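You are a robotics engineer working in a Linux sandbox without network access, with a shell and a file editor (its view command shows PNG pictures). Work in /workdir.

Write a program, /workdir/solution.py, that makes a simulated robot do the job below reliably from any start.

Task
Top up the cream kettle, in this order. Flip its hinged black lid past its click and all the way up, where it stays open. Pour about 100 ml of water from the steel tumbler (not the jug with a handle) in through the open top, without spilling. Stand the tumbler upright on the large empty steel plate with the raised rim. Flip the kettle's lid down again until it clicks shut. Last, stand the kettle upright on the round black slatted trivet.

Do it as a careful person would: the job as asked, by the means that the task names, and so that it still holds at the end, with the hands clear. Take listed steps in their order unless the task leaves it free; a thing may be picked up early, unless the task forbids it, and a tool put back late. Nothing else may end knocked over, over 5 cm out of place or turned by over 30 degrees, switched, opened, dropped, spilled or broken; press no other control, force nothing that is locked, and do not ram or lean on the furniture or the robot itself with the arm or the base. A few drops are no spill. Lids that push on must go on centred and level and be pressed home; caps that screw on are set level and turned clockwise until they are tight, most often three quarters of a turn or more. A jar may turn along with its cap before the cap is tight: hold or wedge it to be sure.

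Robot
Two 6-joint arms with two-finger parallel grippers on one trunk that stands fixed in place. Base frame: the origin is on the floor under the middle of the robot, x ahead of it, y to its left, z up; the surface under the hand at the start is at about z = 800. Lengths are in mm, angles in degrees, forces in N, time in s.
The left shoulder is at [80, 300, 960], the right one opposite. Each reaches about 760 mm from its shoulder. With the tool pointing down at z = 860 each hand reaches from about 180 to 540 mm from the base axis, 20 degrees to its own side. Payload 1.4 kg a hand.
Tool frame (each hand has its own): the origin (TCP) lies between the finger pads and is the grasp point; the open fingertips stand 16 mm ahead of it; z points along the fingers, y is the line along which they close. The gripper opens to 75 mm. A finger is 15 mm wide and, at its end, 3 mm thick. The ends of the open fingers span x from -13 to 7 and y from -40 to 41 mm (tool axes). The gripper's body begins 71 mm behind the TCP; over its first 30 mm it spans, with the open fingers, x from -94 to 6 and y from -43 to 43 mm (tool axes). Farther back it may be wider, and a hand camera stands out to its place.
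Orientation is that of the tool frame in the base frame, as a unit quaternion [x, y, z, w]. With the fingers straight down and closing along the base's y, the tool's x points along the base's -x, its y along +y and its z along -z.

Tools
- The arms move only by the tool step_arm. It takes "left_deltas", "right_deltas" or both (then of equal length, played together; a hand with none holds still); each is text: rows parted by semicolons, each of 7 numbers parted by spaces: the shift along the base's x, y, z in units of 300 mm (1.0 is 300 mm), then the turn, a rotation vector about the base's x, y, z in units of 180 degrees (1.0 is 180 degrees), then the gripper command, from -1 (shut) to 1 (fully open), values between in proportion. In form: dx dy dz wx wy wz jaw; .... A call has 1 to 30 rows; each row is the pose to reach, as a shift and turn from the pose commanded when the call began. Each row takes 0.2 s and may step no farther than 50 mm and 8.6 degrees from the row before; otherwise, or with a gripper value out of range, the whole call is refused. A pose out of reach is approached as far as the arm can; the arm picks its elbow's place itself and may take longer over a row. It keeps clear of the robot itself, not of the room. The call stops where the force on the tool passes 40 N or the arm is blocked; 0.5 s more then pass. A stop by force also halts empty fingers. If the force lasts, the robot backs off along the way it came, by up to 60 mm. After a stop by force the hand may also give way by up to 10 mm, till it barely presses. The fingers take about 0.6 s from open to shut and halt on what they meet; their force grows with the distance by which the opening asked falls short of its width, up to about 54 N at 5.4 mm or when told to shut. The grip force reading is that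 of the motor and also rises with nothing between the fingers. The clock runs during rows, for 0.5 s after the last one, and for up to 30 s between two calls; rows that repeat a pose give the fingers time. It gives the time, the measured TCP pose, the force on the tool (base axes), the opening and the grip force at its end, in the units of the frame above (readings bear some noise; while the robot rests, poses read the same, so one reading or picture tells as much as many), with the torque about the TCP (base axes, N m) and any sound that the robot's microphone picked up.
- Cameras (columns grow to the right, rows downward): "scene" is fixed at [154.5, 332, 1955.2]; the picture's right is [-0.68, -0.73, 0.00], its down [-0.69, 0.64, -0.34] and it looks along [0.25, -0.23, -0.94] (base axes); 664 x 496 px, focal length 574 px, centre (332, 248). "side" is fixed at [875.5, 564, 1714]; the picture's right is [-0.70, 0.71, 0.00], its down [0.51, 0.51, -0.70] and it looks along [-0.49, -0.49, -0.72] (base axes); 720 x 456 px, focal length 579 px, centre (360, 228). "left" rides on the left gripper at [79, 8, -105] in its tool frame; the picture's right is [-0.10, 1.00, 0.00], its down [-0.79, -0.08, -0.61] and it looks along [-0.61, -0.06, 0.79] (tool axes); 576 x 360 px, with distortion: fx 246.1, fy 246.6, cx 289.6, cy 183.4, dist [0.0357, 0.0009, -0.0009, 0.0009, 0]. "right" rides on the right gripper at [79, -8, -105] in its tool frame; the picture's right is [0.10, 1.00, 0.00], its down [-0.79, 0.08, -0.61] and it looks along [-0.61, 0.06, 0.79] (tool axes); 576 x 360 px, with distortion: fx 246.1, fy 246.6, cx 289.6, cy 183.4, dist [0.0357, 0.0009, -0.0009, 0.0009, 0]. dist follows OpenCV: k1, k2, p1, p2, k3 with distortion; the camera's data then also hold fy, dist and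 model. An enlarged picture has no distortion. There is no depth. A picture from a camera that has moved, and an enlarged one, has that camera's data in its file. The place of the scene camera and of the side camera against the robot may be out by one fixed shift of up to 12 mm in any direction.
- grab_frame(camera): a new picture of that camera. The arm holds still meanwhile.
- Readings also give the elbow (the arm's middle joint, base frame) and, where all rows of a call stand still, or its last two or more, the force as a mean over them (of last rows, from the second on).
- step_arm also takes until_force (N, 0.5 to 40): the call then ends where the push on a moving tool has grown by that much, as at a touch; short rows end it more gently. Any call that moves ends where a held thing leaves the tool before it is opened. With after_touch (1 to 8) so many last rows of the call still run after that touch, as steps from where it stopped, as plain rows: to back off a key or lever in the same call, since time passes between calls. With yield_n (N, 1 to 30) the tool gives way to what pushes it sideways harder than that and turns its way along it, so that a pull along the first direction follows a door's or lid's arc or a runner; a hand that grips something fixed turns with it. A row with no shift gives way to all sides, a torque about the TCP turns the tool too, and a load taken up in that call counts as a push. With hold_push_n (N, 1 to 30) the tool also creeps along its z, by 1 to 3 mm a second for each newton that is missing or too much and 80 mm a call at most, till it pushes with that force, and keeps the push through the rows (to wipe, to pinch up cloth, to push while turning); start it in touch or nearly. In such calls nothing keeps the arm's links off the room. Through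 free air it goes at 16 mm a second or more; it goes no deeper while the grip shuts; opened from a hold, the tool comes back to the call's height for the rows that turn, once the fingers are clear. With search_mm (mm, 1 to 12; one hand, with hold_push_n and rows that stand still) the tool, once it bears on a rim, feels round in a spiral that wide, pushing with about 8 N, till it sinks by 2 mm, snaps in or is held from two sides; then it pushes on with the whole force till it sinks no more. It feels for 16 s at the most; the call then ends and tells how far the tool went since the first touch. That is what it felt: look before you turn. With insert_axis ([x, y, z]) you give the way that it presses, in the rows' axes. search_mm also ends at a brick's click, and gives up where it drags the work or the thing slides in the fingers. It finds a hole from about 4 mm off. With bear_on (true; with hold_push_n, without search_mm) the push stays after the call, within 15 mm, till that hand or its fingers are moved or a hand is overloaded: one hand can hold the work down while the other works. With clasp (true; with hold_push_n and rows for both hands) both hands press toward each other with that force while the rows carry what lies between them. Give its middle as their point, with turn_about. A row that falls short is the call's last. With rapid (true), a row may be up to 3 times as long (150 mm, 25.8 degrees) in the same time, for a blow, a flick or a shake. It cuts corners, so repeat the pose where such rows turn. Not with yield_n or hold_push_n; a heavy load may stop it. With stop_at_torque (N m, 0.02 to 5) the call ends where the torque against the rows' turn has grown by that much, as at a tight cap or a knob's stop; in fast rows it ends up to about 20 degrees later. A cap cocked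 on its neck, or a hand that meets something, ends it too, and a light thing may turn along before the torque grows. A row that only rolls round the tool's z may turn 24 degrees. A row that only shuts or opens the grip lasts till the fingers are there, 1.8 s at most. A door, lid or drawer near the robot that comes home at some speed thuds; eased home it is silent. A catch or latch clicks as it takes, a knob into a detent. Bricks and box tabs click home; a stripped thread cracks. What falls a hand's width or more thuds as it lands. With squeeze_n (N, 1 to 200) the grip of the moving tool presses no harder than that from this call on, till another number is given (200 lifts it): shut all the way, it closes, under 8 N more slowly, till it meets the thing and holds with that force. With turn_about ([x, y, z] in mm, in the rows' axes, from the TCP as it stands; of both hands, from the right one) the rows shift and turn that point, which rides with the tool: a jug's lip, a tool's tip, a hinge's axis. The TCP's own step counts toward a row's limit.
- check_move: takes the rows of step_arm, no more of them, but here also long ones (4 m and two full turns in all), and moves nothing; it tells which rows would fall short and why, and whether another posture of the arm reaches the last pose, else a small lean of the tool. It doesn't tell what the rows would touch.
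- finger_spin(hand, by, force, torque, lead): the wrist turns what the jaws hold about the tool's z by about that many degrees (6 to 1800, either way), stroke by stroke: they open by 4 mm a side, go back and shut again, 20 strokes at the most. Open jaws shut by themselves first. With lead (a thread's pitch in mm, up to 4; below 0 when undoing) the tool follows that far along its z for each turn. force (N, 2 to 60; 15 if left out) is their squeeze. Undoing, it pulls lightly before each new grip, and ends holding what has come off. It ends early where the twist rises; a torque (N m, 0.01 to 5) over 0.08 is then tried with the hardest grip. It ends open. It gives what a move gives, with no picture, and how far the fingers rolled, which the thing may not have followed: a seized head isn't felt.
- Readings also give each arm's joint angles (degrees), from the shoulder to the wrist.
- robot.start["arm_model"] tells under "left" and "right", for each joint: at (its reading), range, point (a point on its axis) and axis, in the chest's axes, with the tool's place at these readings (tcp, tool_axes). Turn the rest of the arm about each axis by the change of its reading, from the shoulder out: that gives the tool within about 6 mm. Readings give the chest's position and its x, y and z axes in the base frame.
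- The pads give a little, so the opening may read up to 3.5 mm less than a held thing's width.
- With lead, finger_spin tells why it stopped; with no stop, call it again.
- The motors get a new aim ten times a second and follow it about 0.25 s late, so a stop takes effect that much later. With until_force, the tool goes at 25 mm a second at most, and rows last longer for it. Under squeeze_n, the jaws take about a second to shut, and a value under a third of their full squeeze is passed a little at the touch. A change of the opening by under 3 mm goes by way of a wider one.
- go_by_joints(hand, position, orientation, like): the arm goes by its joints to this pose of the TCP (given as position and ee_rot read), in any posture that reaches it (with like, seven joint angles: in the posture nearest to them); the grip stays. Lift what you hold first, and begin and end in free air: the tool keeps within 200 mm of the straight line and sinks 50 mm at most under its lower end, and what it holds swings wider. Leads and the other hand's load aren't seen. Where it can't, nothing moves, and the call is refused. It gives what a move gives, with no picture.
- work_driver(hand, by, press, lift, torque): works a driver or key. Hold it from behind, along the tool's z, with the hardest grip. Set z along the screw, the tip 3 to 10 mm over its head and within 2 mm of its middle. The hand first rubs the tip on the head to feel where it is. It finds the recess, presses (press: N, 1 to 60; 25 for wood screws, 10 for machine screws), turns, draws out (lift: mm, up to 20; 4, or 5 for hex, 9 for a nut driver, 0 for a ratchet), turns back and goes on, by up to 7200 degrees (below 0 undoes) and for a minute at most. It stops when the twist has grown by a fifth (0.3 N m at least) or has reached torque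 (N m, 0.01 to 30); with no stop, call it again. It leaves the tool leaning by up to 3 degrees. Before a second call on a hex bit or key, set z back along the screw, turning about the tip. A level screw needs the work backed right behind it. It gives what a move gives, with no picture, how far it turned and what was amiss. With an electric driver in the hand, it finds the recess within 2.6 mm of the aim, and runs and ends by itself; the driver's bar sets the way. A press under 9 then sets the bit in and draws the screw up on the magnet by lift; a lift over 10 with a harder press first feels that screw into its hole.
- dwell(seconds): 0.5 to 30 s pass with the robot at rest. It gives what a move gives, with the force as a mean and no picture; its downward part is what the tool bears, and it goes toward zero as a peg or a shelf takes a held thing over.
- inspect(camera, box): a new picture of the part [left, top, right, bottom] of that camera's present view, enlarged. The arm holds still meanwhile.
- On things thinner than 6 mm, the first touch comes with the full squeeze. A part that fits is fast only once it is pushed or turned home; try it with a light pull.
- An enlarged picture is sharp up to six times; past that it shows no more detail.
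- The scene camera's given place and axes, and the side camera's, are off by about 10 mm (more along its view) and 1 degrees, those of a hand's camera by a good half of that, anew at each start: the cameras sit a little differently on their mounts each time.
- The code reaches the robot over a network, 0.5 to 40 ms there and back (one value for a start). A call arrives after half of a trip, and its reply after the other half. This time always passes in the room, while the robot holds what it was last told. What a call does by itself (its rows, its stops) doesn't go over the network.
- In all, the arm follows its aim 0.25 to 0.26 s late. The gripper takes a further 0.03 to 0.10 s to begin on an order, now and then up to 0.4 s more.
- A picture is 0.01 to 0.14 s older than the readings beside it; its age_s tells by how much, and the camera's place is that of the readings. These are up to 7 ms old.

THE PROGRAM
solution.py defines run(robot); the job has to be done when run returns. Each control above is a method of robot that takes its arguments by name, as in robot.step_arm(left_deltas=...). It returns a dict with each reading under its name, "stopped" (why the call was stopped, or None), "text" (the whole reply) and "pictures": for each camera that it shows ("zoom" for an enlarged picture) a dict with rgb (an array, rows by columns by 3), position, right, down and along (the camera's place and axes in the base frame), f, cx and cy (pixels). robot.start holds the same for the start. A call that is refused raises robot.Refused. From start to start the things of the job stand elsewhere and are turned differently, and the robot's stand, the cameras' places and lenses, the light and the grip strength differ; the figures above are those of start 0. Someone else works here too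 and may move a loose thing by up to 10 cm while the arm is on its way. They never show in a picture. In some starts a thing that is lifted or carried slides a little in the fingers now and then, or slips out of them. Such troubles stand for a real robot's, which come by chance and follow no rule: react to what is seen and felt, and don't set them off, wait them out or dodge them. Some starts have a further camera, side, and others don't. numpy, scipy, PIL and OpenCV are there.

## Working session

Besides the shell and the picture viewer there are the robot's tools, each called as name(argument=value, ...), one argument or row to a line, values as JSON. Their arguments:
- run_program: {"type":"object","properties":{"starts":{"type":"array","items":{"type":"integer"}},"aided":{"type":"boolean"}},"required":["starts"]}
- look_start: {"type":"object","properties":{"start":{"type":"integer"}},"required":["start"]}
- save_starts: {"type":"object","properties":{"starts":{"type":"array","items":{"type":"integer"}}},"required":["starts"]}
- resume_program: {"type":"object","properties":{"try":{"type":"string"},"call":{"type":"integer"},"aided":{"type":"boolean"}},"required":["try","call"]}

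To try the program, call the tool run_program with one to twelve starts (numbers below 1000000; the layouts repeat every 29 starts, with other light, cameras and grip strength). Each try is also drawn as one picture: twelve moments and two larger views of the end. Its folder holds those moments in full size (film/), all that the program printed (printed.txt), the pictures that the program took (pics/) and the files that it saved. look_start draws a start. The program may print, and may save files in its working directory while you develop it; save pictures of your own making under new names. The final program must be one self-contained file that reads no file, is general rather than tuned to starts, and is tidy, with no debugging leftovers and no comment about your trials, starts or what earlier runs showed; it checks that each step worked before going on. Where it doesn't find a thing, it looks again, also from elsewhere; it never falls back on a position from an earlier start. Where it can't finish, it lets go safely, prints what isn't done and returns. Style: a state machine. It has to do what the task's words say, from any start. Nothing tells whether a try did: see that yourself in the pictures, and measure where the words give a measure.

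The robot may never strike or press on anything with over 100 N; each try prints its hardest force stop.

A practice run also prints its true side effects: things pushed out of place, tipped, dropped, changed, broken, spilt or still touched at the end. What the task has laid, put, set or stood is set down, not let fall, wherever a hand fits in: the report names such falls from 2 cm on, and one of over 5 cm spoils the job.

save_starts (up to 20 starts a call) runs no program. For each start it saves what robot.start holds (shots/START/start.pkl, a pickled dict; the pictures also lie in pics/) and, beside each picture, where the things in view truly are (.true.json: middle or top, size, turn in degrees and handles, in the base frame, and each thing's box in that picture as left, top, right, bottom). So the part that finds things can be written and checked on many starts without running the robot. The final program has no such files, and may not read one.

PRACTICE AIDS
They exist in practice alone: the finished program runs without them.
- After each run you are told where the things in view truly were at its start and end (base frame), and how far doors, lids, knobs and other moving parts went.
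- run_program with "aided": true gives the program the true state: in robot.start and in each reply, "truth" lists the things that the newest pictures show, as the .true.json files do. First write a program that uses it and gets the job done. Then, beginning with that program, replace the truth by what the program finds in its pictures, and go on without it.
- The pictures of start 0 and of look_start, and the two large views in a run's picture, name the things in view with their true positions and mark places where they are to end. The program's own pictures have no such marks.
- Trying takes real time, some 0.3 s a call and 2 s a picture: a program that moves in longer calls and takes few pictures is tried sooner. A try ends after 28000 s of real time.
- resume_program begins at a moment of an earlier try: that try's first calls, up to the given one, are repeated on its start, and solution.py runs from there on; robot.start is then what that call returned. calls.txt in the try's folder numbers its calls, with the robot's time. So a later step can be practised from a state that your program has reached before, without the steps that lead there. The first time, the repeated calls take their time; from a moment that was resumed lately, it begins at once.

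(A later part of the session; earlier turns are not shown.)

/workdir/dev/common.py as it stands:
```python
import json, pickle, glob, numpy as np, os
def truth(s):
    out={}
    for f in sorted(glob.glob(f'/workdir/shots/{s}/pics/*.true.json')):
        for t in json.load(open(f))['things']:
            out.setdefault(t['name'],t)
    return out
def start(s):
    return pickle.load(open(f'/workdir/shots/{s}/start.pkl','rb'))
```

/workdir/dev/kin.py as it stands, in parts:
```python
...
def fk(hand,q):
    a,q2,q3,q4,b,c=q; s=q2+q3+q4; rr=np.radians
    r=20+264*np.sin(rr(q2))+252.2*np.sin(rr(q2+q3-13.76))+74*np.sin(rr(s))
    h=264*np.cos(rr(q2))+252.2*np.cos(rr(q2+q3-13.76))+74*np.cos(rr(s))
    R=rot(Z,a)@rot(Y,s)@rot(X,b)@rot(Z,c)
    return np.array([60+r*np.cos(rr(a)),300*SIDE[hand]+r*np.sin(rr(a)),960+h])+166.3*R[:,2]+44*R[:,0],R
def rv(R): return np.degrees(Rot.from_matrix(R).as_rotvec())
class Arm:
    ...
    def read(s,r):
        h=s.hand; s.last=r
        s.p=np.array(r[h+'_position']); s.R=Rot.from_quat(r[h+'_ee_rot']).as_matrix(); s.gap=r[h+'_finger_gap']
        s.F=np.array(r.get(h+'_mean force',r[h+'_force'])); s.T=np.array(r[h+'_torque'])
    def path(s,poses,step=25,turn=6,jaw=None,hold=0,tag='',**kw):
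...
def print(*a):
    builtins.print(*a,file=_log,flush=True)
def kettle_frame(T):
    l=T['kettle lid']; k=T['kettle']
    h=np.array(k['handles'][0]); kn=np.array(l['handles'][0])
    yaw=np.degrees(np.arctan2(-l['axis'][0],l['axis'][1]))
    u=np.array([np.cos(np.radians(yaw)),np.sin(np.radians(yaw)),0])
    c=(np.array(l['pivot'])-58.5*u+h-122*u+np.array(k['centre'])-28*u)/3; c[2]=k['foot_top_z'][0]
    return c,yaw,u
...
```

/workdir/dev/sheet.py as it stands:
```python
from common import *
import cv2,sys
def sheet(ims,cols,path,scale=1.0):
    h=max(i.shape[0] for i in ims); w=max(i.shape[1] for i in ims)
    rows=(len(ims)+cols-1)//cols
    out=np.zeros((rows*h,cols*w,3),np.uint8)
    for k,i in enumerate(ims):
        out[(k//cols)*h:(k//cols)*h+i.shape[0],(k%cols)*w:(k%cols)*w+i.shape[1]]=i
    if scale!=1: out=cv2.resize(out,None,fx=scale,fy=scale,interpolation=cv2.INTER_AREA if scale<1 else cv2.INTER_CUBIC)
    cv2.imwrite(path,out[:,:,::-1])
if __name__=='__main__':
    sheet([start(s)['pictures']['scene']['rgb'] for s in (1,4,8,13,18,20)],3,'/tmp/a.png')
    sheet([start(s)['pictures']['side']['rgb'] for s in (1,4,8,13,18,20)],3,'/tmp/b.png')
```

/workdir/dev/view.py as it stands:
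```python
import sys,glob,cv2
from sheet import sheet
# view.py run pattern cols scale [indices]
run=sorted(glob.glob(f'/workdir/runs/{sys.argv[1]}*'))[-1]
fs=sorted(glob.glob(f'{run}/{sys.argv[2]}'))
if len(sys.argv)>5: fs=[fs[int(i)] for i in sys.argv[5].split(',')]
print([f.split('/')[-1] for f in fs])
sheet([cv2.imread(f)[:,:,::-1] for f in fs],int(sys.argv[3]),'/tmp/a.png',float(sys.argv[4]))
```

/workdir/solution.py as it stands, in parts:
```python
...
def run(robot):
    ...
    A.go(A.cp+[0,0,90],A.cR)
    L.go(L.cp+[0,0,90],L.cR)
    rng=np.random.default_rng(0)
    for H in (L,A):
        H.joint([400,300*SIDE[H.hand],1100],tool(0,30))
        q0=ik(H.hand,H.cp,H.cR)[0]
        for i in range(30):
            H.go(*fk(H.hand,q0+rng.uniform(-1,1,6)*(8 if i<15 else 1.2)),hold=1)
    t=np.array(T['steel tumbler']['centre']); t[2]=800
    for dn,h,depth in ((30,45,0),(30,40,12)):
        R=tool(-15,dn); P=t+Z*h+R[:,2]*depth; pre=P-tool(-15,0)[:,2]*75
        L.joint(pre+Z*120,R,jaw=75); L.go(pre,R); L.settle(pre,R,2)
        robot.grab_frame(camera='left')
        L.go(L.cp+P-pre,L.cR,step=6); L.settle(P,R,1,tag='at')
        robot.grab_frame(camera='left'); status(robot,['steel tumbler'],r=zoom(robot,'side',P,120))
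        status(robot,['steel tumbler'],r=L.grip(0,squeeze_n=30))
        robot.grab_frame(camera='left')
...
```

View /tmp/a.png

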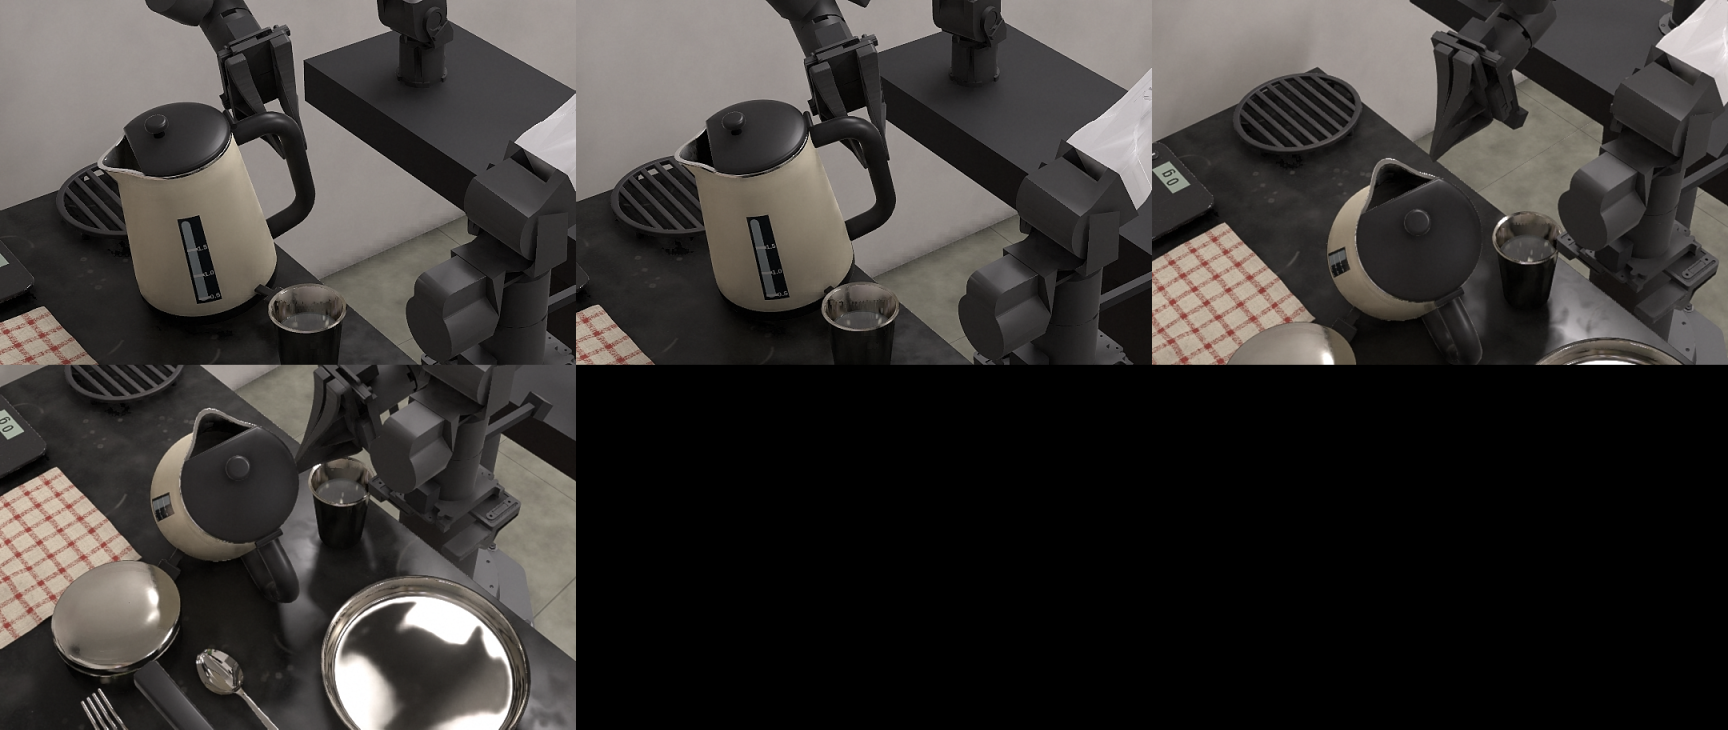

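```bash
cd /workdir/dev; python3 view.py 007 'pics/[01]*.png' 4 0.65 4,5,6,7,8,9,10,11; python3 - <<'EOF'
import json,numpy as np
from kin import *
from builtins import print
np.set_printoptions(precision=2,suppress=True,linewidth=150)
D=[json.loads(l) for l in open('/workdir/runs/007_start3/joints.jsonl')]
def jac(h,q):
    p,R=fk(h,q); J=np.zeros((6,6))
    for i in range(6):
        d=np.zeros(6); d[i]=0.01; p2,R2=fk(h,q+d); J[:3,i]=(p2-p)/np.radians(0.01)/1000; J[3:,i]=rv(R2@R.T)/0.01
    return J
for h in ('left','right'):
    d=[x for x in D if x[0]==h]
    qc=np.array([x[2] for x in d]); qm=np.array([x[3] for x in d]); W=np.array([x[5]+x[6] for x in d])
    e=(qc-qm)[2:32]; dq=np.diff(qm,axis=0)[1:31]
    for j in range(6):
        big=np.arange(30)<16
        f=lambda m:(round(e[m,j].mean(),2),round(e[m,j].std(),2)) if m.any() else None
        print(h,j,'big+',*f(big&(dq[:,j]>1)),'big-',*f(big&(dq[:,j]<-1)),'small+',*(f(~big&(dq[:,j]>.15)) or ''),'small-',*(f(~big&(dq[:,j]<-.15)) or ''),'max',np.abs(e[:,j]).max().round(2))
    tau=np.array([jac(h,q).T@w for q,w in zip(qm,W)]); E=np.radians(qm-qc)
    print('k',[(np.polyfit(E[:,j],tau[:,j],1).round(2),np.corrcoef(E[:,j],tau[:,j])[0,1].round(2)) for j in range(6)])
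    for x,a,b,t in zip(d,qc,qm,tau):
        if x[1] in('lift','tilt','dz120','dz90'): print(x[1],b-a,t,jac(h,b)[2])
EOF
```

```text
['084_left.png', '088_left.png', '089_zoom.png', '091_left.png', '094_zoom.png', '095_zoom.png', '097_left.png', '098_zoom.png']
left 0 big+ 0.18 0.22 big- -0.17 0.17 small+ 0.19 0.14 small- -0.15 0.12 max 0.48
left 1 big+ 0.45 0.2 big- -0.31 0.13 small+ 0.33 0.13 small- -0.18 0.28 max 0.82
left 2 big+ 0.24 0.18 big- -0.55 0.21 small+ 0.2 0.09 small- -0.57 0.16 max 0.9
left 3 big+ 0.5 0.14 big- -0.49 0.22 small+ 0.41 0.18 small- -0.32 0.2 max 0.94
left 4 big+ 0.23 0.24 big- -0.28 0.25 small+ 0.09 0.13 small- -0.14 0.31 max 0.63
left 5 big+ 0.33 0.16 big- -0.17 0.2 small+ 0.24 0.15 small- -0.28 0.14 max 0.54
k [(array([51.21,  0.01]), np.float64(0.54)), (array([59.47,  0.1 ]), np.float64(0.74)), (array([97.85, -0.11]), np.float64(0.88)), (array([2.46, 0.06]), np.float64(0.08)), (array([-0.64,  0.01]), np.float64(-0.03)), (array([ 4.7 , -0.01]), np.float64(0.46))]
lift [-0.02  1.45  1.23  1.69 -0.13  0.27] [ 0.55  2.07  1.63  0.7  -0.25  0.02] [ 0.   -0.43 -0.39 -0.17  0.    0.  ]
tilt [ 0.15  0.16  0.24  2.96  0.6  -0.41] [ 0.4  -0.3  -0.24 -0.04 -0.13  0.02] [ 0.   -0.42 -0.39 -0.17 -0.03  0.02]
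lift [ 0.04  1.32  1.46  1.4  -0.07  0.05] [-0.28  2.61  2.54  1.1   0.09  0.01] [-0.   -0.44 -0.38 -0.17  0.   -0.  ]
tilt [ 0.09  0.13  0.02  3.21  0.51 -0.61] [-0.3  -0.21 -0.16 -0.04  0.11 -0.04] [ 0.   -0.44 -0.38 -0.17 -0.03  0.02]
right 0 big+ 0.16 0.11 big- -0.16 0.07 small+ 0.07 0.11 small- -0.05 0.13 max 0.4
right 1 big+ 0.3 0.14 big- -0.34 0.1 small+ 0.25 0.12 small- -0.35 0.12 max 0.51
right 2 big+ 0.45 0.12 big- -0.48 0.13 small+ 0.47 0.1 small- -0.42 0.1 max 0.73
right 3 big+ 0.33 0.25 big- -0.52 0.13 small+ 0.27 0.11 small- -0.48 0.13 max 0.71
right 4 big+ 0.31 0.16 big- -0.36 0.17 small+ 0.24 0.18 small- -0.12 0.21 max 0.64
right 5 big+ 0.19 0.15 big- -0.34 0.14 small+ 0.17 0.19 small- -0.24 0.13 max 0.55
k [(array([19.37,  0.02]), np.float64(0.25)), (array([72.82,  0.16]), np.float64(0.91)), (array([63.23, -0.16]), np.float64(0.82)), (array([7.46, 0.19]), np.float64(0.41)), (array([13.32,  0.02]), np.float64(0.71)), (array([3.1, 0. ]), np.float64(0.62))]
dz120 [-0.22  3.63  2.85  6.46 -3.02  1.71] [-0.13  5.19  4.34  1.7  -0.66  0.33] [ 0.   -0.45 -0.4  -0.16  0.04 -0.  ]
dz90 [-0.08  2.21  0.59  6.54 -2.18  1.32] [ 0.68  1.02 -0.04 -0.14 -0.63  0.3 ] [-0.   -0.46 -0.4  -0.17  0.04 -0.  ]
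dz120 [-0.23  3.6   4.65  5.22 -2.73  3.82] [-0.32  5.92  4.89  1.95 -0.65  0.32] [ 0.   -0.47 -0.39 -0.15  0.04 -0.  ]
dz90 [-0.15  2.17  2.53  6.26 -2.4   3.51] [ 0.64  2.26  0.81  0.24 -0.74  0.24] [ 0.   -0.47 -0.4  -0.16  0.04 -0.  ]
dz120 [-0.48  3.72  3.67  5.84 -0.41  4.76] [-0.08  5.4   4.78  2.05  0.12  0.25] [ 0.   -0.46 -0.41 -0.17 -0.02  0.  ]
dz90 [-0.37  2.13  1.51  4.42 -1.07  4.81] [-0.21  1.3   0.16 -0.02  0.05  0.29] [ 0.   -0.47 -0.42 -0.18 -0.02  0.  ]
```

View /tmp/a.png

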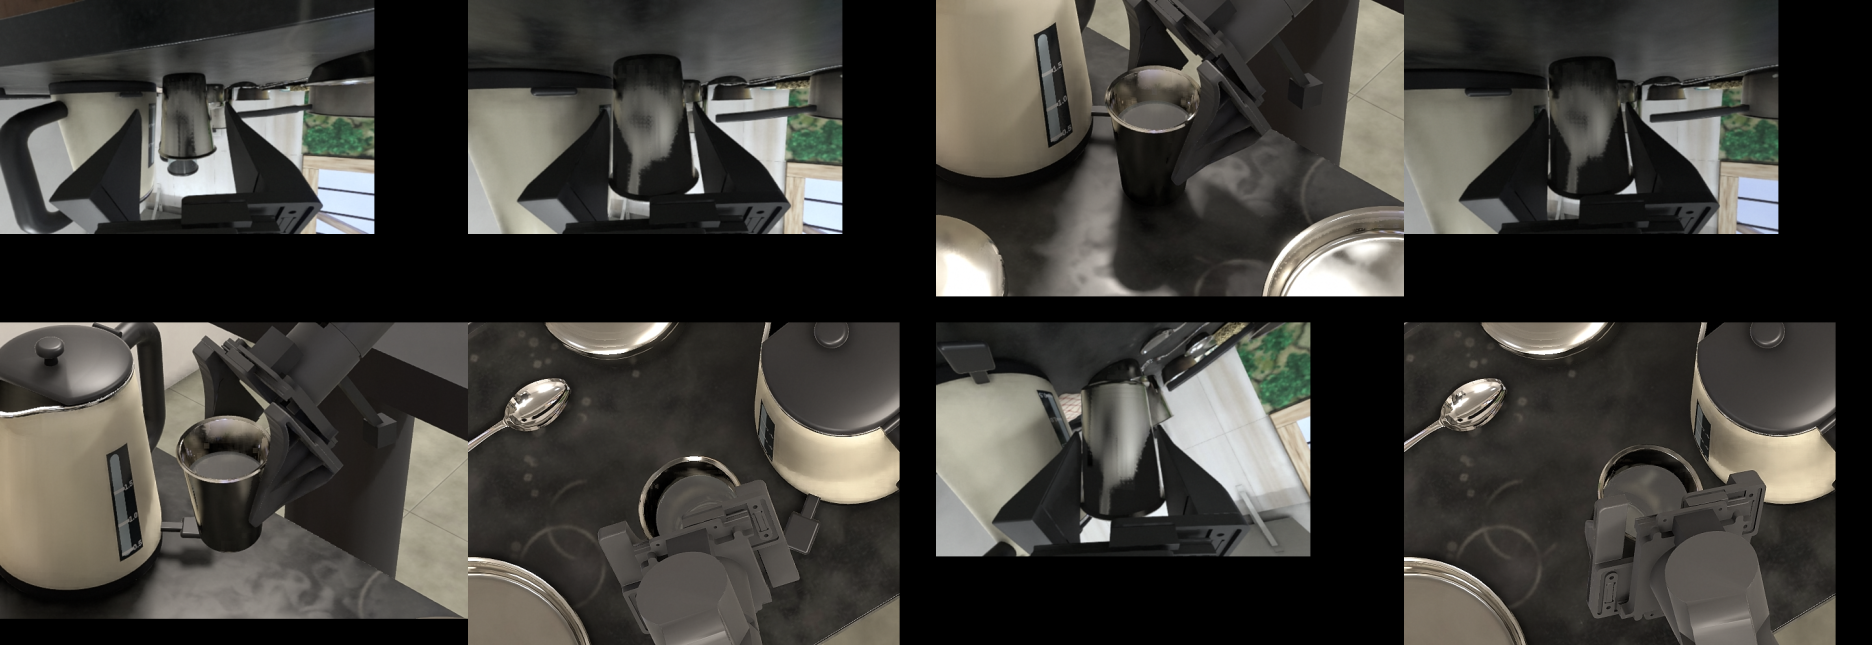

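```bash
cd /workdir/dev; cat > vis0.py <<'EOF'
import numpy as np, cv2, json
from scipy.spatial.transform import Rotation as Rot
from scipy import ndimage
X,Y,Z=np.eye(3)
def rot(v): return Rot.from_rotvec(np.asarray(v,float),degrees=True).as_matrix()
class View:
    def __init__(s,p):
        s.pos=np.array(p['position'],float); s.R=Rot.from_matrix(np.array([p['right'],p['down'],p['along']]).T).as_matrix()
        s.f=np.array([p['f'],p.get('fy',p['f'])]); s.c=np.array([p['cx'],p['cy']])-0.5
        rgb=p['rgb']
        if 'dist' in p:
            K=np.array([[s.f[0],0,s.c[0]],[0,s.f[1],s.c[1]],[0,0,1]]); rgb=cv2.undistort(rgb,K,np.array(p['dist'],float))
        s.rgb=rgb; s.img=cv2.GaussianBlur(np.log(rgb.astype(np.float32)+25),(0,0),0.8)
    def project(s,P):
        d=(P-s.pos)@s.R
        return d[...,:2]/np.maximum(d[...,2:],1)*s.f+s.c
    def ray(s,uv):
        uv=np.asarray(uv,float); return np.concatenate([(uv-s.c)/s.f,np.ones(uv.shape[:-1]+(1,))],-1)@s.R.T
    def on_plane(s,uv,z):
        r=s.ray(uv); return s.pos+r*((z-s.pos[2])/r[...,2:])
def load(path):
    p=json.load(open(path.replace('.png','.json'))); p['rgb']=np.ascontiguousarray(cv2.imread(path)[:,:,::-1]); return View(p)
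EOF
python3 - <<'EOF'
from vis0 import *
from sheet import *
ims=[]
for s in (4,1,17,25):
    v=View(start(s)['pictures']['scene'])
    for z in ((893,) if s!=25 else (20,)):
        xs=np.arange(-250,250,1.0); ys=np.arange(-480,480,1.0)
        G=np.stack(np.broadcast_arrays(xs[:,None],ys[None,:],z),-1); uv=v.project(G).astype(np.float32)
        im=cv2.remap(v.rgb,uv[...,0],uv[...,1],cv2.INTER_CUBIC)
        for x in range(-200,250,100):
            for y in range(-400,480,100): cv2.drawMarker(im,(y+480,x+250),(255,0,0) if (x,y)!=(0,0) else (0,255,0),cv2.MARKER_CROSS,7)
        ims.append(im)
sheet(ims,2,'/tmp/a.png')
EOF
```

```text
(no output)
```

View /tmp/a.png

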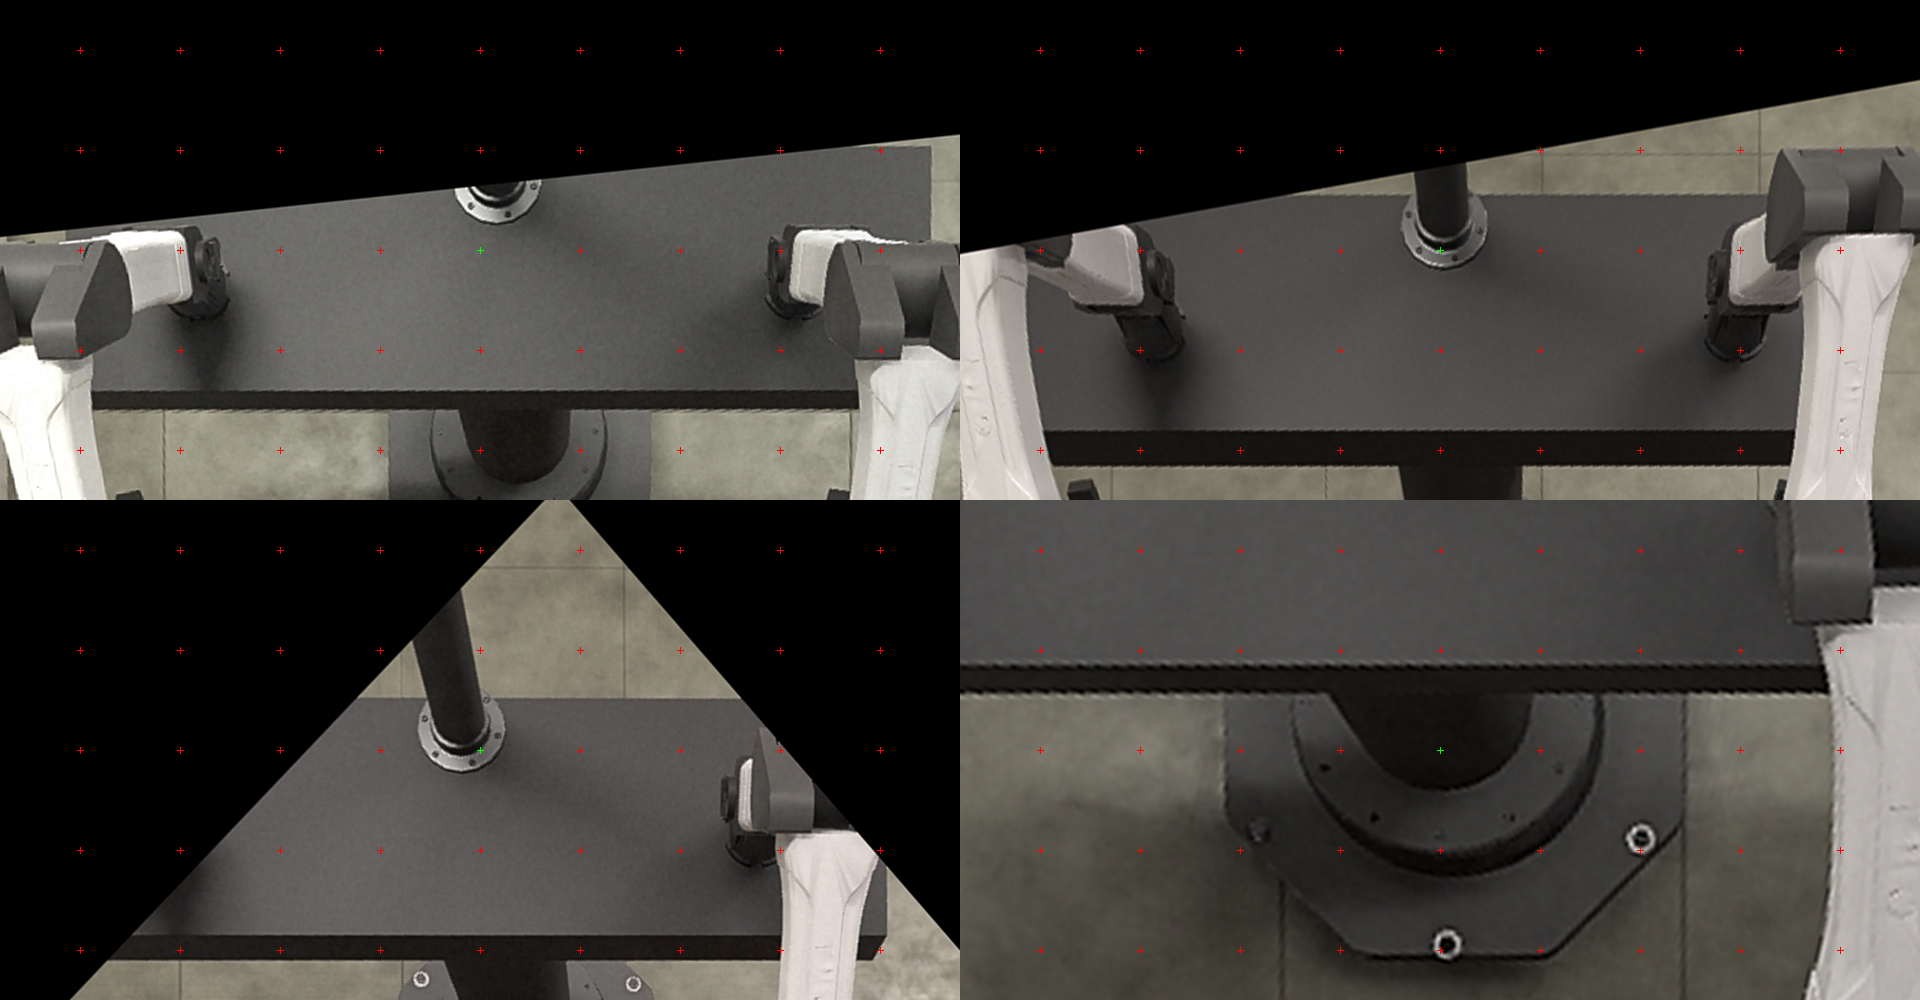

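```bash
cd /workdir/dev; python3 - <<'EOF'
from sheet import *
sheet([start(s)['pictures']['scene']['rgb'] for s in range(40)],8,'/tmp/a.png',0.36)
EOF
```

```text
(no output)
```

View /tmp/a.png

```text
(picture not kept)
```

```bash
mkdir -p /workdir/src && cd /workdir/src && cat > a_head.py <<'EOF'
"""Top up the kettle: open its lid, pour from the tumbler, put the tumbler on the plate,
shut the lid and stand the kettle on the trivet.

Things are found by fitting the outlines of their shapes to edges in the pictures. Moves are
planned on the arm's joints against those shapes. Lengths are in mm, angles in degrees.
"""
import copy
from dataclasses import dataclass, replace
from itertools import product

import cv2
import numpy as np
from scipy import ndimage
from scipy.spatial.transform import Rotation

X, Y, Z = np.eye(3)
COUNTER = 800.0


class Trouble(Exception):
    """A step did not work out."""


# ---------------------------------------------------------------- geometry

def rot(vector):
    return Rotation.from_rotvec(np.asarray(vector, float), degrees=True).as_matrix()


def turn_of(matrix):
    return Rotation.from_matrix(matrix).as_rotvec(degrees=True)


def heading(angle):
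    return np.array([np.cos(np.radians(angle)), np.sin(np.radians(angle)), 0.0])


def bearing(vector):
    return np.degrees(np.arctan2(vector[1], vector[0]))


def wrap(angle):
    return (angle + 180.0) % 360.0 - 180.0


def length(vector):
    return np.linalg.norm(vector, axis=-1)


def unit(vector):
    return vector / np.maximum(length(vector), 1e-9)[..., None]


class Pose:
    """A rigid placement; calling it carries points from its own frame to the outer one."""

    def __init__(self, p=(0.0, 0.0, 0.0), R=np.eye(3)):
        self.p, self.R = np.array(p, float), R

    def __call__(self, points):
        return np.asarray(points, float) @ self.R.T + self.p

    def __matmul__(self, other):
        return Pose(self(other.p), self.R @ other.R)

    def inverse(self):
        return Pose(-self.p @ self.R, self.R.T)

    def shifted(self, shift):
        return Pose(self.p + shift, self.R)

    def turned(self, turn, about=None):
        about = self.p if about is None else about
        R = rot(turn)
        return Pose(about + R @ (self.p - about), R @ self.R)

    def toward(self, other, share):
        return Pose(self.p + share * (other.p - self.p),
                    rot(share * turn_of(other.R @ self.R.T)) @ self.R)

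    @property
    def yaw(self):
        return bearing(self.R[:, 0])

    @property
    def tilt(self):
        return np.degrees(np.arccos(np.clip(self.R[2, 2], -1.0, 1.0)))


def standing(x, y, yaw=0.0, z=COUNTER):
    return Pose((x, y, z), rot(yaw * Z))


EOF
cat > b_mesh.py <<'EOF'
# ---------------------------------------------------------------- meshes

@dataclass
class Mesh:
    """Quads, and for each edge its two ends, its two quads and whether it always shows."""
    points: np.ndarray
    quads: np.ndarray
    ends: np.ndarray
    sides: np.ndarray
    marked: np.ndarray

    def __add__(self, other):
        n, f = len(self.points), len(self.quads)
        return Mesh(np.vstack([self.points, other.points]), np.vstack([self.quads, other.quads + n]),
                    np.vstack([self.ends, other.ends + n]), np.vstack([self.sides, other.sides + f]),
                    np.concatenate([self.marked, other.marked]))

    def placed(self, pose):
        return replace(self, points=pose(self.points))


def skin(rings, marks=(), ribs=False):
    """The surface through closed rings of points; marked rings (and ribs) are visible creases."""
    n, m = rings.shape[:2]
    point = np.arange(n * m).reshape(n, m)
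    beside = np.roll(point, -1, 1)
    quad = point[:-1]
    padded = np.vstack([quad[:1], quad, quad[-1:]])

    def table(*columns):
        return np.stack(columns, -1).reshape(-1, len(columns))

    return Mesh(rings.reshape(-1, 3).astype(float), table(point[:-1], beside[:-1], beside[1:], point[1:]),
                np.vstack([table(point, beside), table(point[:-1], point[1:])]),
                np.vstack([table(padded[:-1], padded[1:]), table(quad, np.roll(quad, 1, 1))]),
                np.concatenate([np.repeat(np.isin(np.arange(n), marks), m), np.full(quad.size, ribs)]))


def circles(profile, count=48):
    """Level rings from (radius, height) pairs."""
    r, z = np.array(profile, float).T[:, :, None]
    a = np.arange(count) * 2 * np.pi / count
    return np.stack([r * np.cos(a), r * np.sin(a), z + 0 * a], -1)


def tube(path, radius):
    """Rings round a path of (x, z) pairs in the plane y = 0."""
    path = np.insert(np.array(path, float), 1, 0.0, 1)
    across = np.cross(unit(np.gradient(path, axis=0)), Y)
    a = np.arange(16)[:, None] * np.pi / 8
    return path[:, None] + radius * (np.cos(a) * across[:, None] + np.sin(a) * Y)


def rounded(path):
    """A path with its corners cut smooth."""
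    path = np.array(path, float)
    for _ in range(2):
        cuts = np.stack([0.75 * path[:-1] + 0.25 * path[1:], 0.25 * path[:-1] + 0.75 * path[1:]], 1)
        path = np.vstack([path[:1], cuts.reshape(-1, 2)[1:-1], path[-1:]])
    return path


def prism(outline, low, high):
    """An upright block on a convex outline of (x, y) pairs."""
    outline = np.array(outline, float)
    middle = 0 * outline + outline.mean(0)
    levels = ((middle, low), (outline, low), (outline, high), (middle, high))
    return skin(np.array([np.insert(xy, 2, z, 1) for xy, z in levels]), (1, 2))


def box(low, high):
    return prism([(low[0], low[1]), (high[0], low[1]), (high[0], high[1]), (low[0], high[1])], low[2], high[2])


EOF
cat > d_vision.py <<'EOF'
# ---------------------------------------------------------------- outlines in pictures

class View:
    """A picture, the pose of its camera, and balls (x, y, z, radius) that may hide things in it."""

    def __init__(self, picture, balls=()):
        axes = np.array([picture["right"], picture["down"], picture["along"]], float).T
        self.pose = Pose(picture["position"], Rotation.from_matrix(axes).as_matrix())
        self.f = np.array([picture["f"], picture.get("fy", picture["f"])], float)
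        self.centre = np.array([picture["cx"], picture["cy"]], float) - 0.5
        self.balls = np.reshape(balls, (-1, 4))
        self.rgb = np.ascontiguousarray(picture["rgb"], np.uint8)
        if "dist" in picture:
            lens = np.array([[self.f[0], 0, self.centre[0]], [0, self.f[1], self.centre[1]], [0, 0, 1]])
            self.rgb = cv2.undistort(self.rgb, lens, np.array(picture["dist"], float))
        self.size = np.array(self.rgb.shape[1::-1])
        self.tone = cv2.GaussianBlur(np.sqrt(self.rgb.astype(np.float32) + 4), (0, 0), 0.8)
        self.slope = np.dstack([cv2.Sobel(self.tone, -1, 1, 0, scale=0.125),
                                cv2.Sobel(self.tone, -1, 0, 1, scale=0.125)])
        self.grain = 0.06 + 2.5 * float(np.median(np.abs(self.slope[::4, ::4])))

    def from_pose(self, pose):
        other = copy.copy(self)
        other.pose = pose
        return other

    def depth(self, points):
        return (points - self.pose.p) @ self.pose.R[:, 2]

    def scale(self, point):
        """Pixels to the millimetre at a point."""
        return self.f[0] / np.maximum(self.depth(point), 30.0)

    def project(self, points):
        local = (points - self.pose.p) @ self.pose.R
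        return local[..., :2] / np.maximum(local[..., 2:], 5.0) * self.f + self.centre

    def shows(self, points, border=4):
        uv = self.project(points)
        return np.all((uv > border) & (uv < self.size - 1 - border), -1) & (self.depth(points) > 20)

    def edge_field(self, blur):
        """Edge strength times cos and sin of twice the edge's direction: clutter averages to zero."""
        gx, gy = self.slope[..., :3], self.slope[..., 3:]
        power = (gx * gx + gy * gy).mean(2, keepdims=True)
        field = np.dstack([(gx * gx - gy * gy).mean(2), (2 * gx * gy).mean(2)]) / (power + self.grain ** 2)
        return cv2.GaussianBlur(field, (0, 0), blur)


def sample(image, uv):
    """Values of an image at a two-dimensional array of pixel places; zero outside it."""
    return cv2.remap(image, np.clip(uv, -99, 9999).astype(np.float32), None, cv2.INTER_LINEAR)


def behind_balls(points, eye, balls):
    """Which points a ball hides from the eye."""
    rays, far = unit(points - eye), length(points - eye)
    centres = balls[:, :3] - eye
    along = rays @ centres.T
    crossed = length(centres) ** 2 - along ** 2 < balls[:, 3] ** 2
    return np.any(crossed & (along > balls[:, 3]) & (along < far[:, None] + balls[:, 3]), 1)


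def cross2(a, b):
    return a[..., 0] * b[..., 1] - a[..., 1] * b[..., 0]


class Outline:
    """Evenly spread points on the visible silhouettes and creases of a mesh."""

    def __init__(self, view, mesh, count=400, cover=None):
        whole = mesh if cover is None else mesh + cover
        uv, depth = view.project(whole.points), view.depth(whole.points)
        corner = uv[whole.quads]
        front = cross2(corner[:, 2] - corner[:, 0], corner[:, 3] - corner[:, 1]) < 0
        ends = mesh.ends[mesh.marked | (front[mesh.sides[:, 0]] != front[mesh.sides[:, 1]])]
        ends = ends[depth[ends].min(1) > 20]
        spans = length(np.diff(np.clip(uv[ends], -view.size, 2 * view.size), axis=1)[:, 0])
        total = np.concatenate([[0.0], np.cumsum(spans)])
        places = (np.arange(count if total[-1] > 0 else 0) + 0.5) * total[-1] / count
        edge = np.searchsorted(total, places) - 1
        self.ends, self.share = ends[edge], ((places - total[edge]) / spans[edge])[:, None]
        points = self.on(mesh)
        keep = view.shows(points) & ~behind_balls(points, view.pose.p, view.balls)
        keep[keep] = ~self._covered(view, points[keep], whole.quads, uv, depth)
        self.ends, self.share = self.ends[keep], self.share[keep]
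        self.points = points[keep]
        self.uv = view.project(self.points)
        self.tangent = unit(uv[self.ends[:, 1]] - uv[self.ends[:, 0]])
        self.normal = self.tangent[:, ::-1] * (1, -1)

    def __len__(self):
        return len(self.ends)

    def on(self, mesh):
        """The same points on another placement of the mesh."""
        return (1 - self.share) * mesh.points[self.ends[:, 0]] + self.share * mesh.points[self.ends[:, 1]]

    @staticmethod
    def _covered(view, points, quads, uv, depth):
        faces = np.vstack([quads[:, :3], quads[:, (0, 2, 3)]])
        faces = faces[depth[faces].min(1) > 5]
        low, high, at = uv[faces].min(1), uv[faces].max(1), view.project(points)
        i, j = np.nonzero((at[:, :1] >= low[:, 0]) & (at[:, :1] <= high[:, 0])
                          & (at[:, 1:] >= low[:, 1]) & (at[:, 1:] <= high[:, 1]))
        spokes = uv[faces[j]] - at[i, None]
        areas = cross2(np.roll(spokes, -1, 1), np.roll(spokes, -2, 1))
        inside = np.all(areas > 0, 1) | np.all(areas < 0, 1)
        i, j, areas = i[inside], j[inside], areas[inside]
        surface = areas.sum(1) / (areas / depth[faces[j]]).sum(1)
        return np.isin(np.arange(len(points)), i[surface < view.depth(points)[i] - 1.5])

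    def agreement(self, field, uv):
        """Mean edge support for each set of pixel places of these points."""
        nx, ny = self.normal.T
        wanted = np.stack([nx * nx - ny * ny, 2 * nx * ny], -1).astype(np.float32)
        return np.einsum("cpk,pk->c", sample(field, uv), wanted) / len(self)

    def match(self, view, reach):
        """For each point the offset in pixels to the likeliest edge across it, and its strength."""
        steps = np.arange(-int(2 * reach) - 2, int(2 * reach) + 3)
        line = self.uv[:, None] + steps[:, None] * self.normal[:, None]
        slope = np.mean([sample(view.slope, line + k * self.tangent[:, None]) for k in (-1.5, 0, 1.5)], 0)
        slope = slope.reshape(len(self), len(steps), 2, 3)
        across = np.sqrt((np.einsum("psdc,pd->psc", slope, self.normal) ** 2).mean(2))
        along = np.sqrt((np.einsum("psdc,pd->psc", slope, self.tangent) ** 2).mean(2))
        before, here, after = across[:, :-2], across[:, 1:-1], across[:, 2:]
        clean = np.maximum(here - 1.5 * along[:, 1:-1], 0) * ((here >= before) & (here > after))
        strength = clean ** 2 / (clean ** 2 + view.grain ** 2)
        merit = strength * clean ** 0.3 * np.exp(-0.5 * (steps[1:-1] / reach) ** 2)
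        best = np.arange(len(self)), merit.argmax(1)
        nudge = 0.5 * (after - before)[best] / np.maximum((2 * here - before - after)[best], 1e-6)
        return steps[1:-1][best[1]] + np.clip(nudge, -0.5, 0.5), strength[best]


def fit(scene, start, spread, reaches, prior=None, count=400):
    """Fit parameters so that outlines lie on edges.

    scene(parameters) lists (view, mesh, cover) triples; prior and spread tell what is known
    beforehand; reaches are the search widths of the rounds, in mm. Gives the parameters and for
    each triple the share of its outline that lies on an edge.
    """
    x, spread = np.array(start, float), np.array(spread, float)
    prior = x.copy() if prior is None else np.array(prior, float)
    for reach in reaches:
        terms = scene(x)
        nudged = [scene(x + 0.01 * step) for step in np.eye(len(x))]
        rows, misses, trust, widths, owner = [], [], [], [], []
        for k, (view, mesh, cover) in enumerate(terms):
            line = Outline(view, mesh, count, cover)
            if len(line) < 8:
                continue
            width = max(reach * float(np.median(view.scale(line.points))), 1.2)
            miss, strength = line.match(view, width)
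            moved = np.array([n[k][0].project(line.on(n[k][1])) - line.uv for n in nudged])
            rows.append((moved * line.normal).sum(2).T / 0.01)
            misses.append(miss)
            trust.append(strength)
            widths.append(np.full(len(line), width))
            owner.append(np.full(len(line), k))
        if not rows:
            return x, np.zeros(len(terms))
        rows, misses, trust, widths, owner = map(np.concatenate, (rows, misses, trust, widths, owner))
        step = np.zeros(len(x))
        for slack in (1.0, 0.7, 0.5, 0.4, 0.3, 0.3):
            weight = trust / (1 + ((misses - rows @ step) / (slack * widths)) ** 2) / widths ** 2
            step = np.linalg.solve((rows.T * weight) @ rows + np.diag(spread ** -2.0),
                                   rows.T @ (weight * misses) + (prior - x) / spread ** 2)
        x = x + step
    hits = trust * (np.abs(misses - rows @ step) < widths)
    return x, np.array([hits[owner == k].sum() / max((owner == k).sum(), 1) for k in range(len(terms))])


EOF
cd ../dev && cat > lib.py <<'EOF'
import glob as _g, json, sys, time, os, pickle
for _f in sorted(_g.glob('/workdir/src/[a-y]_*.py')):
    exec(compile(open(_f).read(),_f,'exec'))
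from common import truth, start
from sheet import sheet
np.set_printoptions(precision=1,suppress=True,linewidth=170)
def load(path):
    p=json.load(open(path.replace('.png','.json'))); p['rgb']=cv2.imread(path)[:,:,::-1]; return View(p)
def true_kettle(T):
    l=T['kettle lid']; k=T['kettle']
    P=[l['pivot'],k['handles'][0],k['centre']]; Q=[(58.5,0),(122,0),(28,0)]
    if abs(l['now'])<0.1: P+=[l['centre'],l['handles'][0]]; Q+=[(0,0),(-16,0)]
    yaw=np.degrees(np.arctan2(-l['axis'][0],l['axis'][1])); yaw+=0.5*wrap(k['yaw']-yaw)
    c=np.mean([np.array(p)-q[0]*heading(yaw) for p,q in zip(P,Q)],0)
    return standing(c[0],c[1],yaw,k['foot_top_z'][0])
def true_pose(T,n):
    if n=='kettle': return true_kettle(T)
    t=T[{'tumbler':'steel tumbler','plate':'rimmed steel plate'}.get(n,n)]
    return standing(*t['centre'][:2],t['yaw'],t['foot_top_z'][0])
def draw(view,meshes,k=1,cover=None,count=900,gain=1.0):
    im=cv2.resize(view.rgb,None,fx=k,fy=k,interpolation=cv2.INTER_CUBIC)
    if gain!=1: im=(255*(im/255.)**(1/gain)).astype(np.uint8)
    for m in meshes if isinstance(meshes,(list,tuple)) else [meshes]:
        for u,v in (Outline(view,m,count,cover).uv+0.5)*k-0.5:
            im[int(round(v)),int(round(u))]=(0,255,0)
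    return im
def nudge(pose,x): return Pose(pose.p+x[:3],rot(x[3:6])@pose.R)
def shift_align(view,mesh,px=150,blur=2.5):
    o=Outline(view,mesh,300); F=view.edge_field(blur)
    g=np.arange(-px,px+1,2.); D=np.stack(np.meshgrid(g,g),-1).reshape(-1,2)
    sc=o.agreement(F,o.uv[None]+D[:,None]); d=D[sc.argmax()]
    c=o.uv.mean(0); r=lambda uv: unit(view.pose.R@np.append((uv-view.centre)/view.f,1))
    return np.degrees(np.cross(r(c+d),r(c))),sc.max()
EOF
cat > shape_k.py <<'EOF'
from lib import *
P0=dict(rb=77.5,zb=16,r1=76,r2=75.5,r3=67,r4=58,z4=192.5,r5=58,z5=196,sp=23.5,sw=22,sz=150,rl=56.5,zl=198,zl1=202,zl2=207,zl3=210,cut=38,kr=12,kz0=217,kz1=228,ks=5,hr=12,
 h0=178,h1x=100,h1z=178,h2x=122,h2z=165,h3x=124,h4x=122,h4z=60,h5x=105,h5z=46,h6=46,swx=126,swx0=98,swy=13,swa=-62)
def kettle(p,lid=0):
    g=type('P',(),p)
    zs=np.array([g.zb,35,110,150,165,178,187,g.z4]); rs=np.interp(zs,[g.zb,35,110,g.z4],[g.r1,g.r2,g.r3,g.r4])
    prof=[(g.rb-1,0),(g.rb,g.zb-1.5)]+list(zip(rs,zs))+[(g.r5,g.z5),(g.r5-3.5,g.z5),(g.r5-2,g.z5-12)]
    R=circles(prof,72); off=180-np.abs(np.degrees(np.arctan2(R[...,1],R[...,0])))
    R[...,:2]+=unit(R[...,:2])*(g.sp*np.exp(-(off/g.sw)**2)*np.clip((R[...,2]-g.sz)/(g.z5-g.sz),0,1)**2)[...,None]
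    m=skin(R,(0,2,9,11))
    m+=skin(tube(rounded([(57,g.h0),(g.h1x,g.h1z),(g.h2x,g.h2z),(g.h3x,113),(g.h4x,g.h4z),(g.h5x,g.h5z),(72,g.h6)]),g.hr))
    m+=box((g.swx0,-g.swy,19),(g.swx,g.swy,26)).placed(Pose(R=rot(g.swa*Z)))
    L=circles([(0,g.zl),(g.rl,g.zl),(g.rl-1,g.zl1),(40,g.zl2),(20,g.zl3),(0,g.zl3+1)]); L[...,0]=np.maximum(L[...,0],-g.cut)
    K=circles([(g.ks,209),(g.ks,g.kz0),(g.kr-2,g.kz0+0.5),(g.kr,g.kz0+3),(g.kr,g.kz1-4),(g.kr-3,g.kz1-1),(0,g.kz1)],24)-16*X
    return m+(skin(L,(1,))+skin(K)).placed(Pose().turned(lid*Y,np.array([58.5,0,199])))
D=[(13,'003_start13/pics/%03d_zoom.png',(1,3),0),(13,'003_start13/pics/%03d_zoom.png',(4,6),0),(20,'003_start20/pics/%03d_zoom.png',(1,3),0),(20,'003_start20/pics/%03d_zoom.png',(4,6),0),(0,'005_start0/pics/%03d_zoom.png',(40,),82),(0,'005_start0/pics/%03d_zoom.png',(41,),82)]
if __name__=='__main__':
    G=[(true_kettle(truth(s)),[load('/workdir/runs/'+f%i) for i in ii],lid) for s,f,ii,lid in D]
    names=list(P0); n=len(names)
    x=np.array(list(P0.values())+sum([[0,0,0]+list(shift_align(vs[0],kettle(P0,lid).placed(T))[0]) for T,vs,lid in G],[]))
    def scene(x):
        p=dict(zip(names,x)); M={0:kettle(p,0),82:kettle(p,82)}
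        return [(v.from_pose(nudge(v.pose,x[n+6*i:])),M[lid].placed(T),None) for i,(T,vs,lid) in enumerate(G) for v in vs]
    prior=x.copy(); prior[n:]=0
    x,sc=fit(scene,x,[3]*n+[8,8,8,.8,.8,.8]*len(G),(5,4,3,3,2,2,1.5,1,1,.7,.7),prior,count=900)
    print({k:round(float(v),1) for k,v in zip(names,x)}); print(x[n:].reshape(-1,6),sc*100)
    S=scene(x); sheet([draw(*S[i][:2],count=1500) for i in (1,2,5,6,7,8)],3,'/tmp/a.png')
EOF
time python3 shape_k.py
```

```text
{'rb': 74.5, 'zb': 19.1, 'r1': 78.6, 'r2': 78.4, 'r3': 70.0, 'r4': 59.3, 'z4': 200.4, 'r5': 59.1, 'z5': 200.1, 'sp': 20.5, 'sw': 17.2, 'sz': 149.9, 'rl': 59.3, 'zl': 200.4, 'zl1': 205.2, 'zl2': 207.0, 'zl3': 210.0, 'cut': 42.7, 'kr': 9.8, 'kz0': 218.6, 'kz1': 230.7, 'ks': 3.6, 'hr': 12.1, 'h0': 180.2, 'h1x': 102.2, 'h1z': 184.7, 'h2x': 122.5, 'h2z': 168.7, 'h3x': 124.3, 'h4x': 125.1, 'h4z': 61.1, 'h5x': 104.1, 'h5z': 44.9, 'h6': 41.2, 'swx': 127.0, 'swx0': 98.7, 'swy': 13.5, 'swa': -60.1}
[[  9.6   6.5  -8.    0.9  -0.8  -0.2]
 [  5.3   4.5   5.5  -0.3  -0.4   0.4]
 [ -1.7  -2.9  -4.7   0.    0.    0.4]
 [ -0.3  -1.4   2.6  -0.2  -0.2   0.4]
 [  5.9  -1.3   5.7   0.3  -0.4  -0.4]
 [ 11.7  -9.  -12.    0.4   0.6  -1.9]] [81.3 84.4 73.  82.5 82.8 84.9 68.5 79.3 67.6 63.8]
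real	0m4.832s
user	0m5.840s
sys	0m0.361s
```

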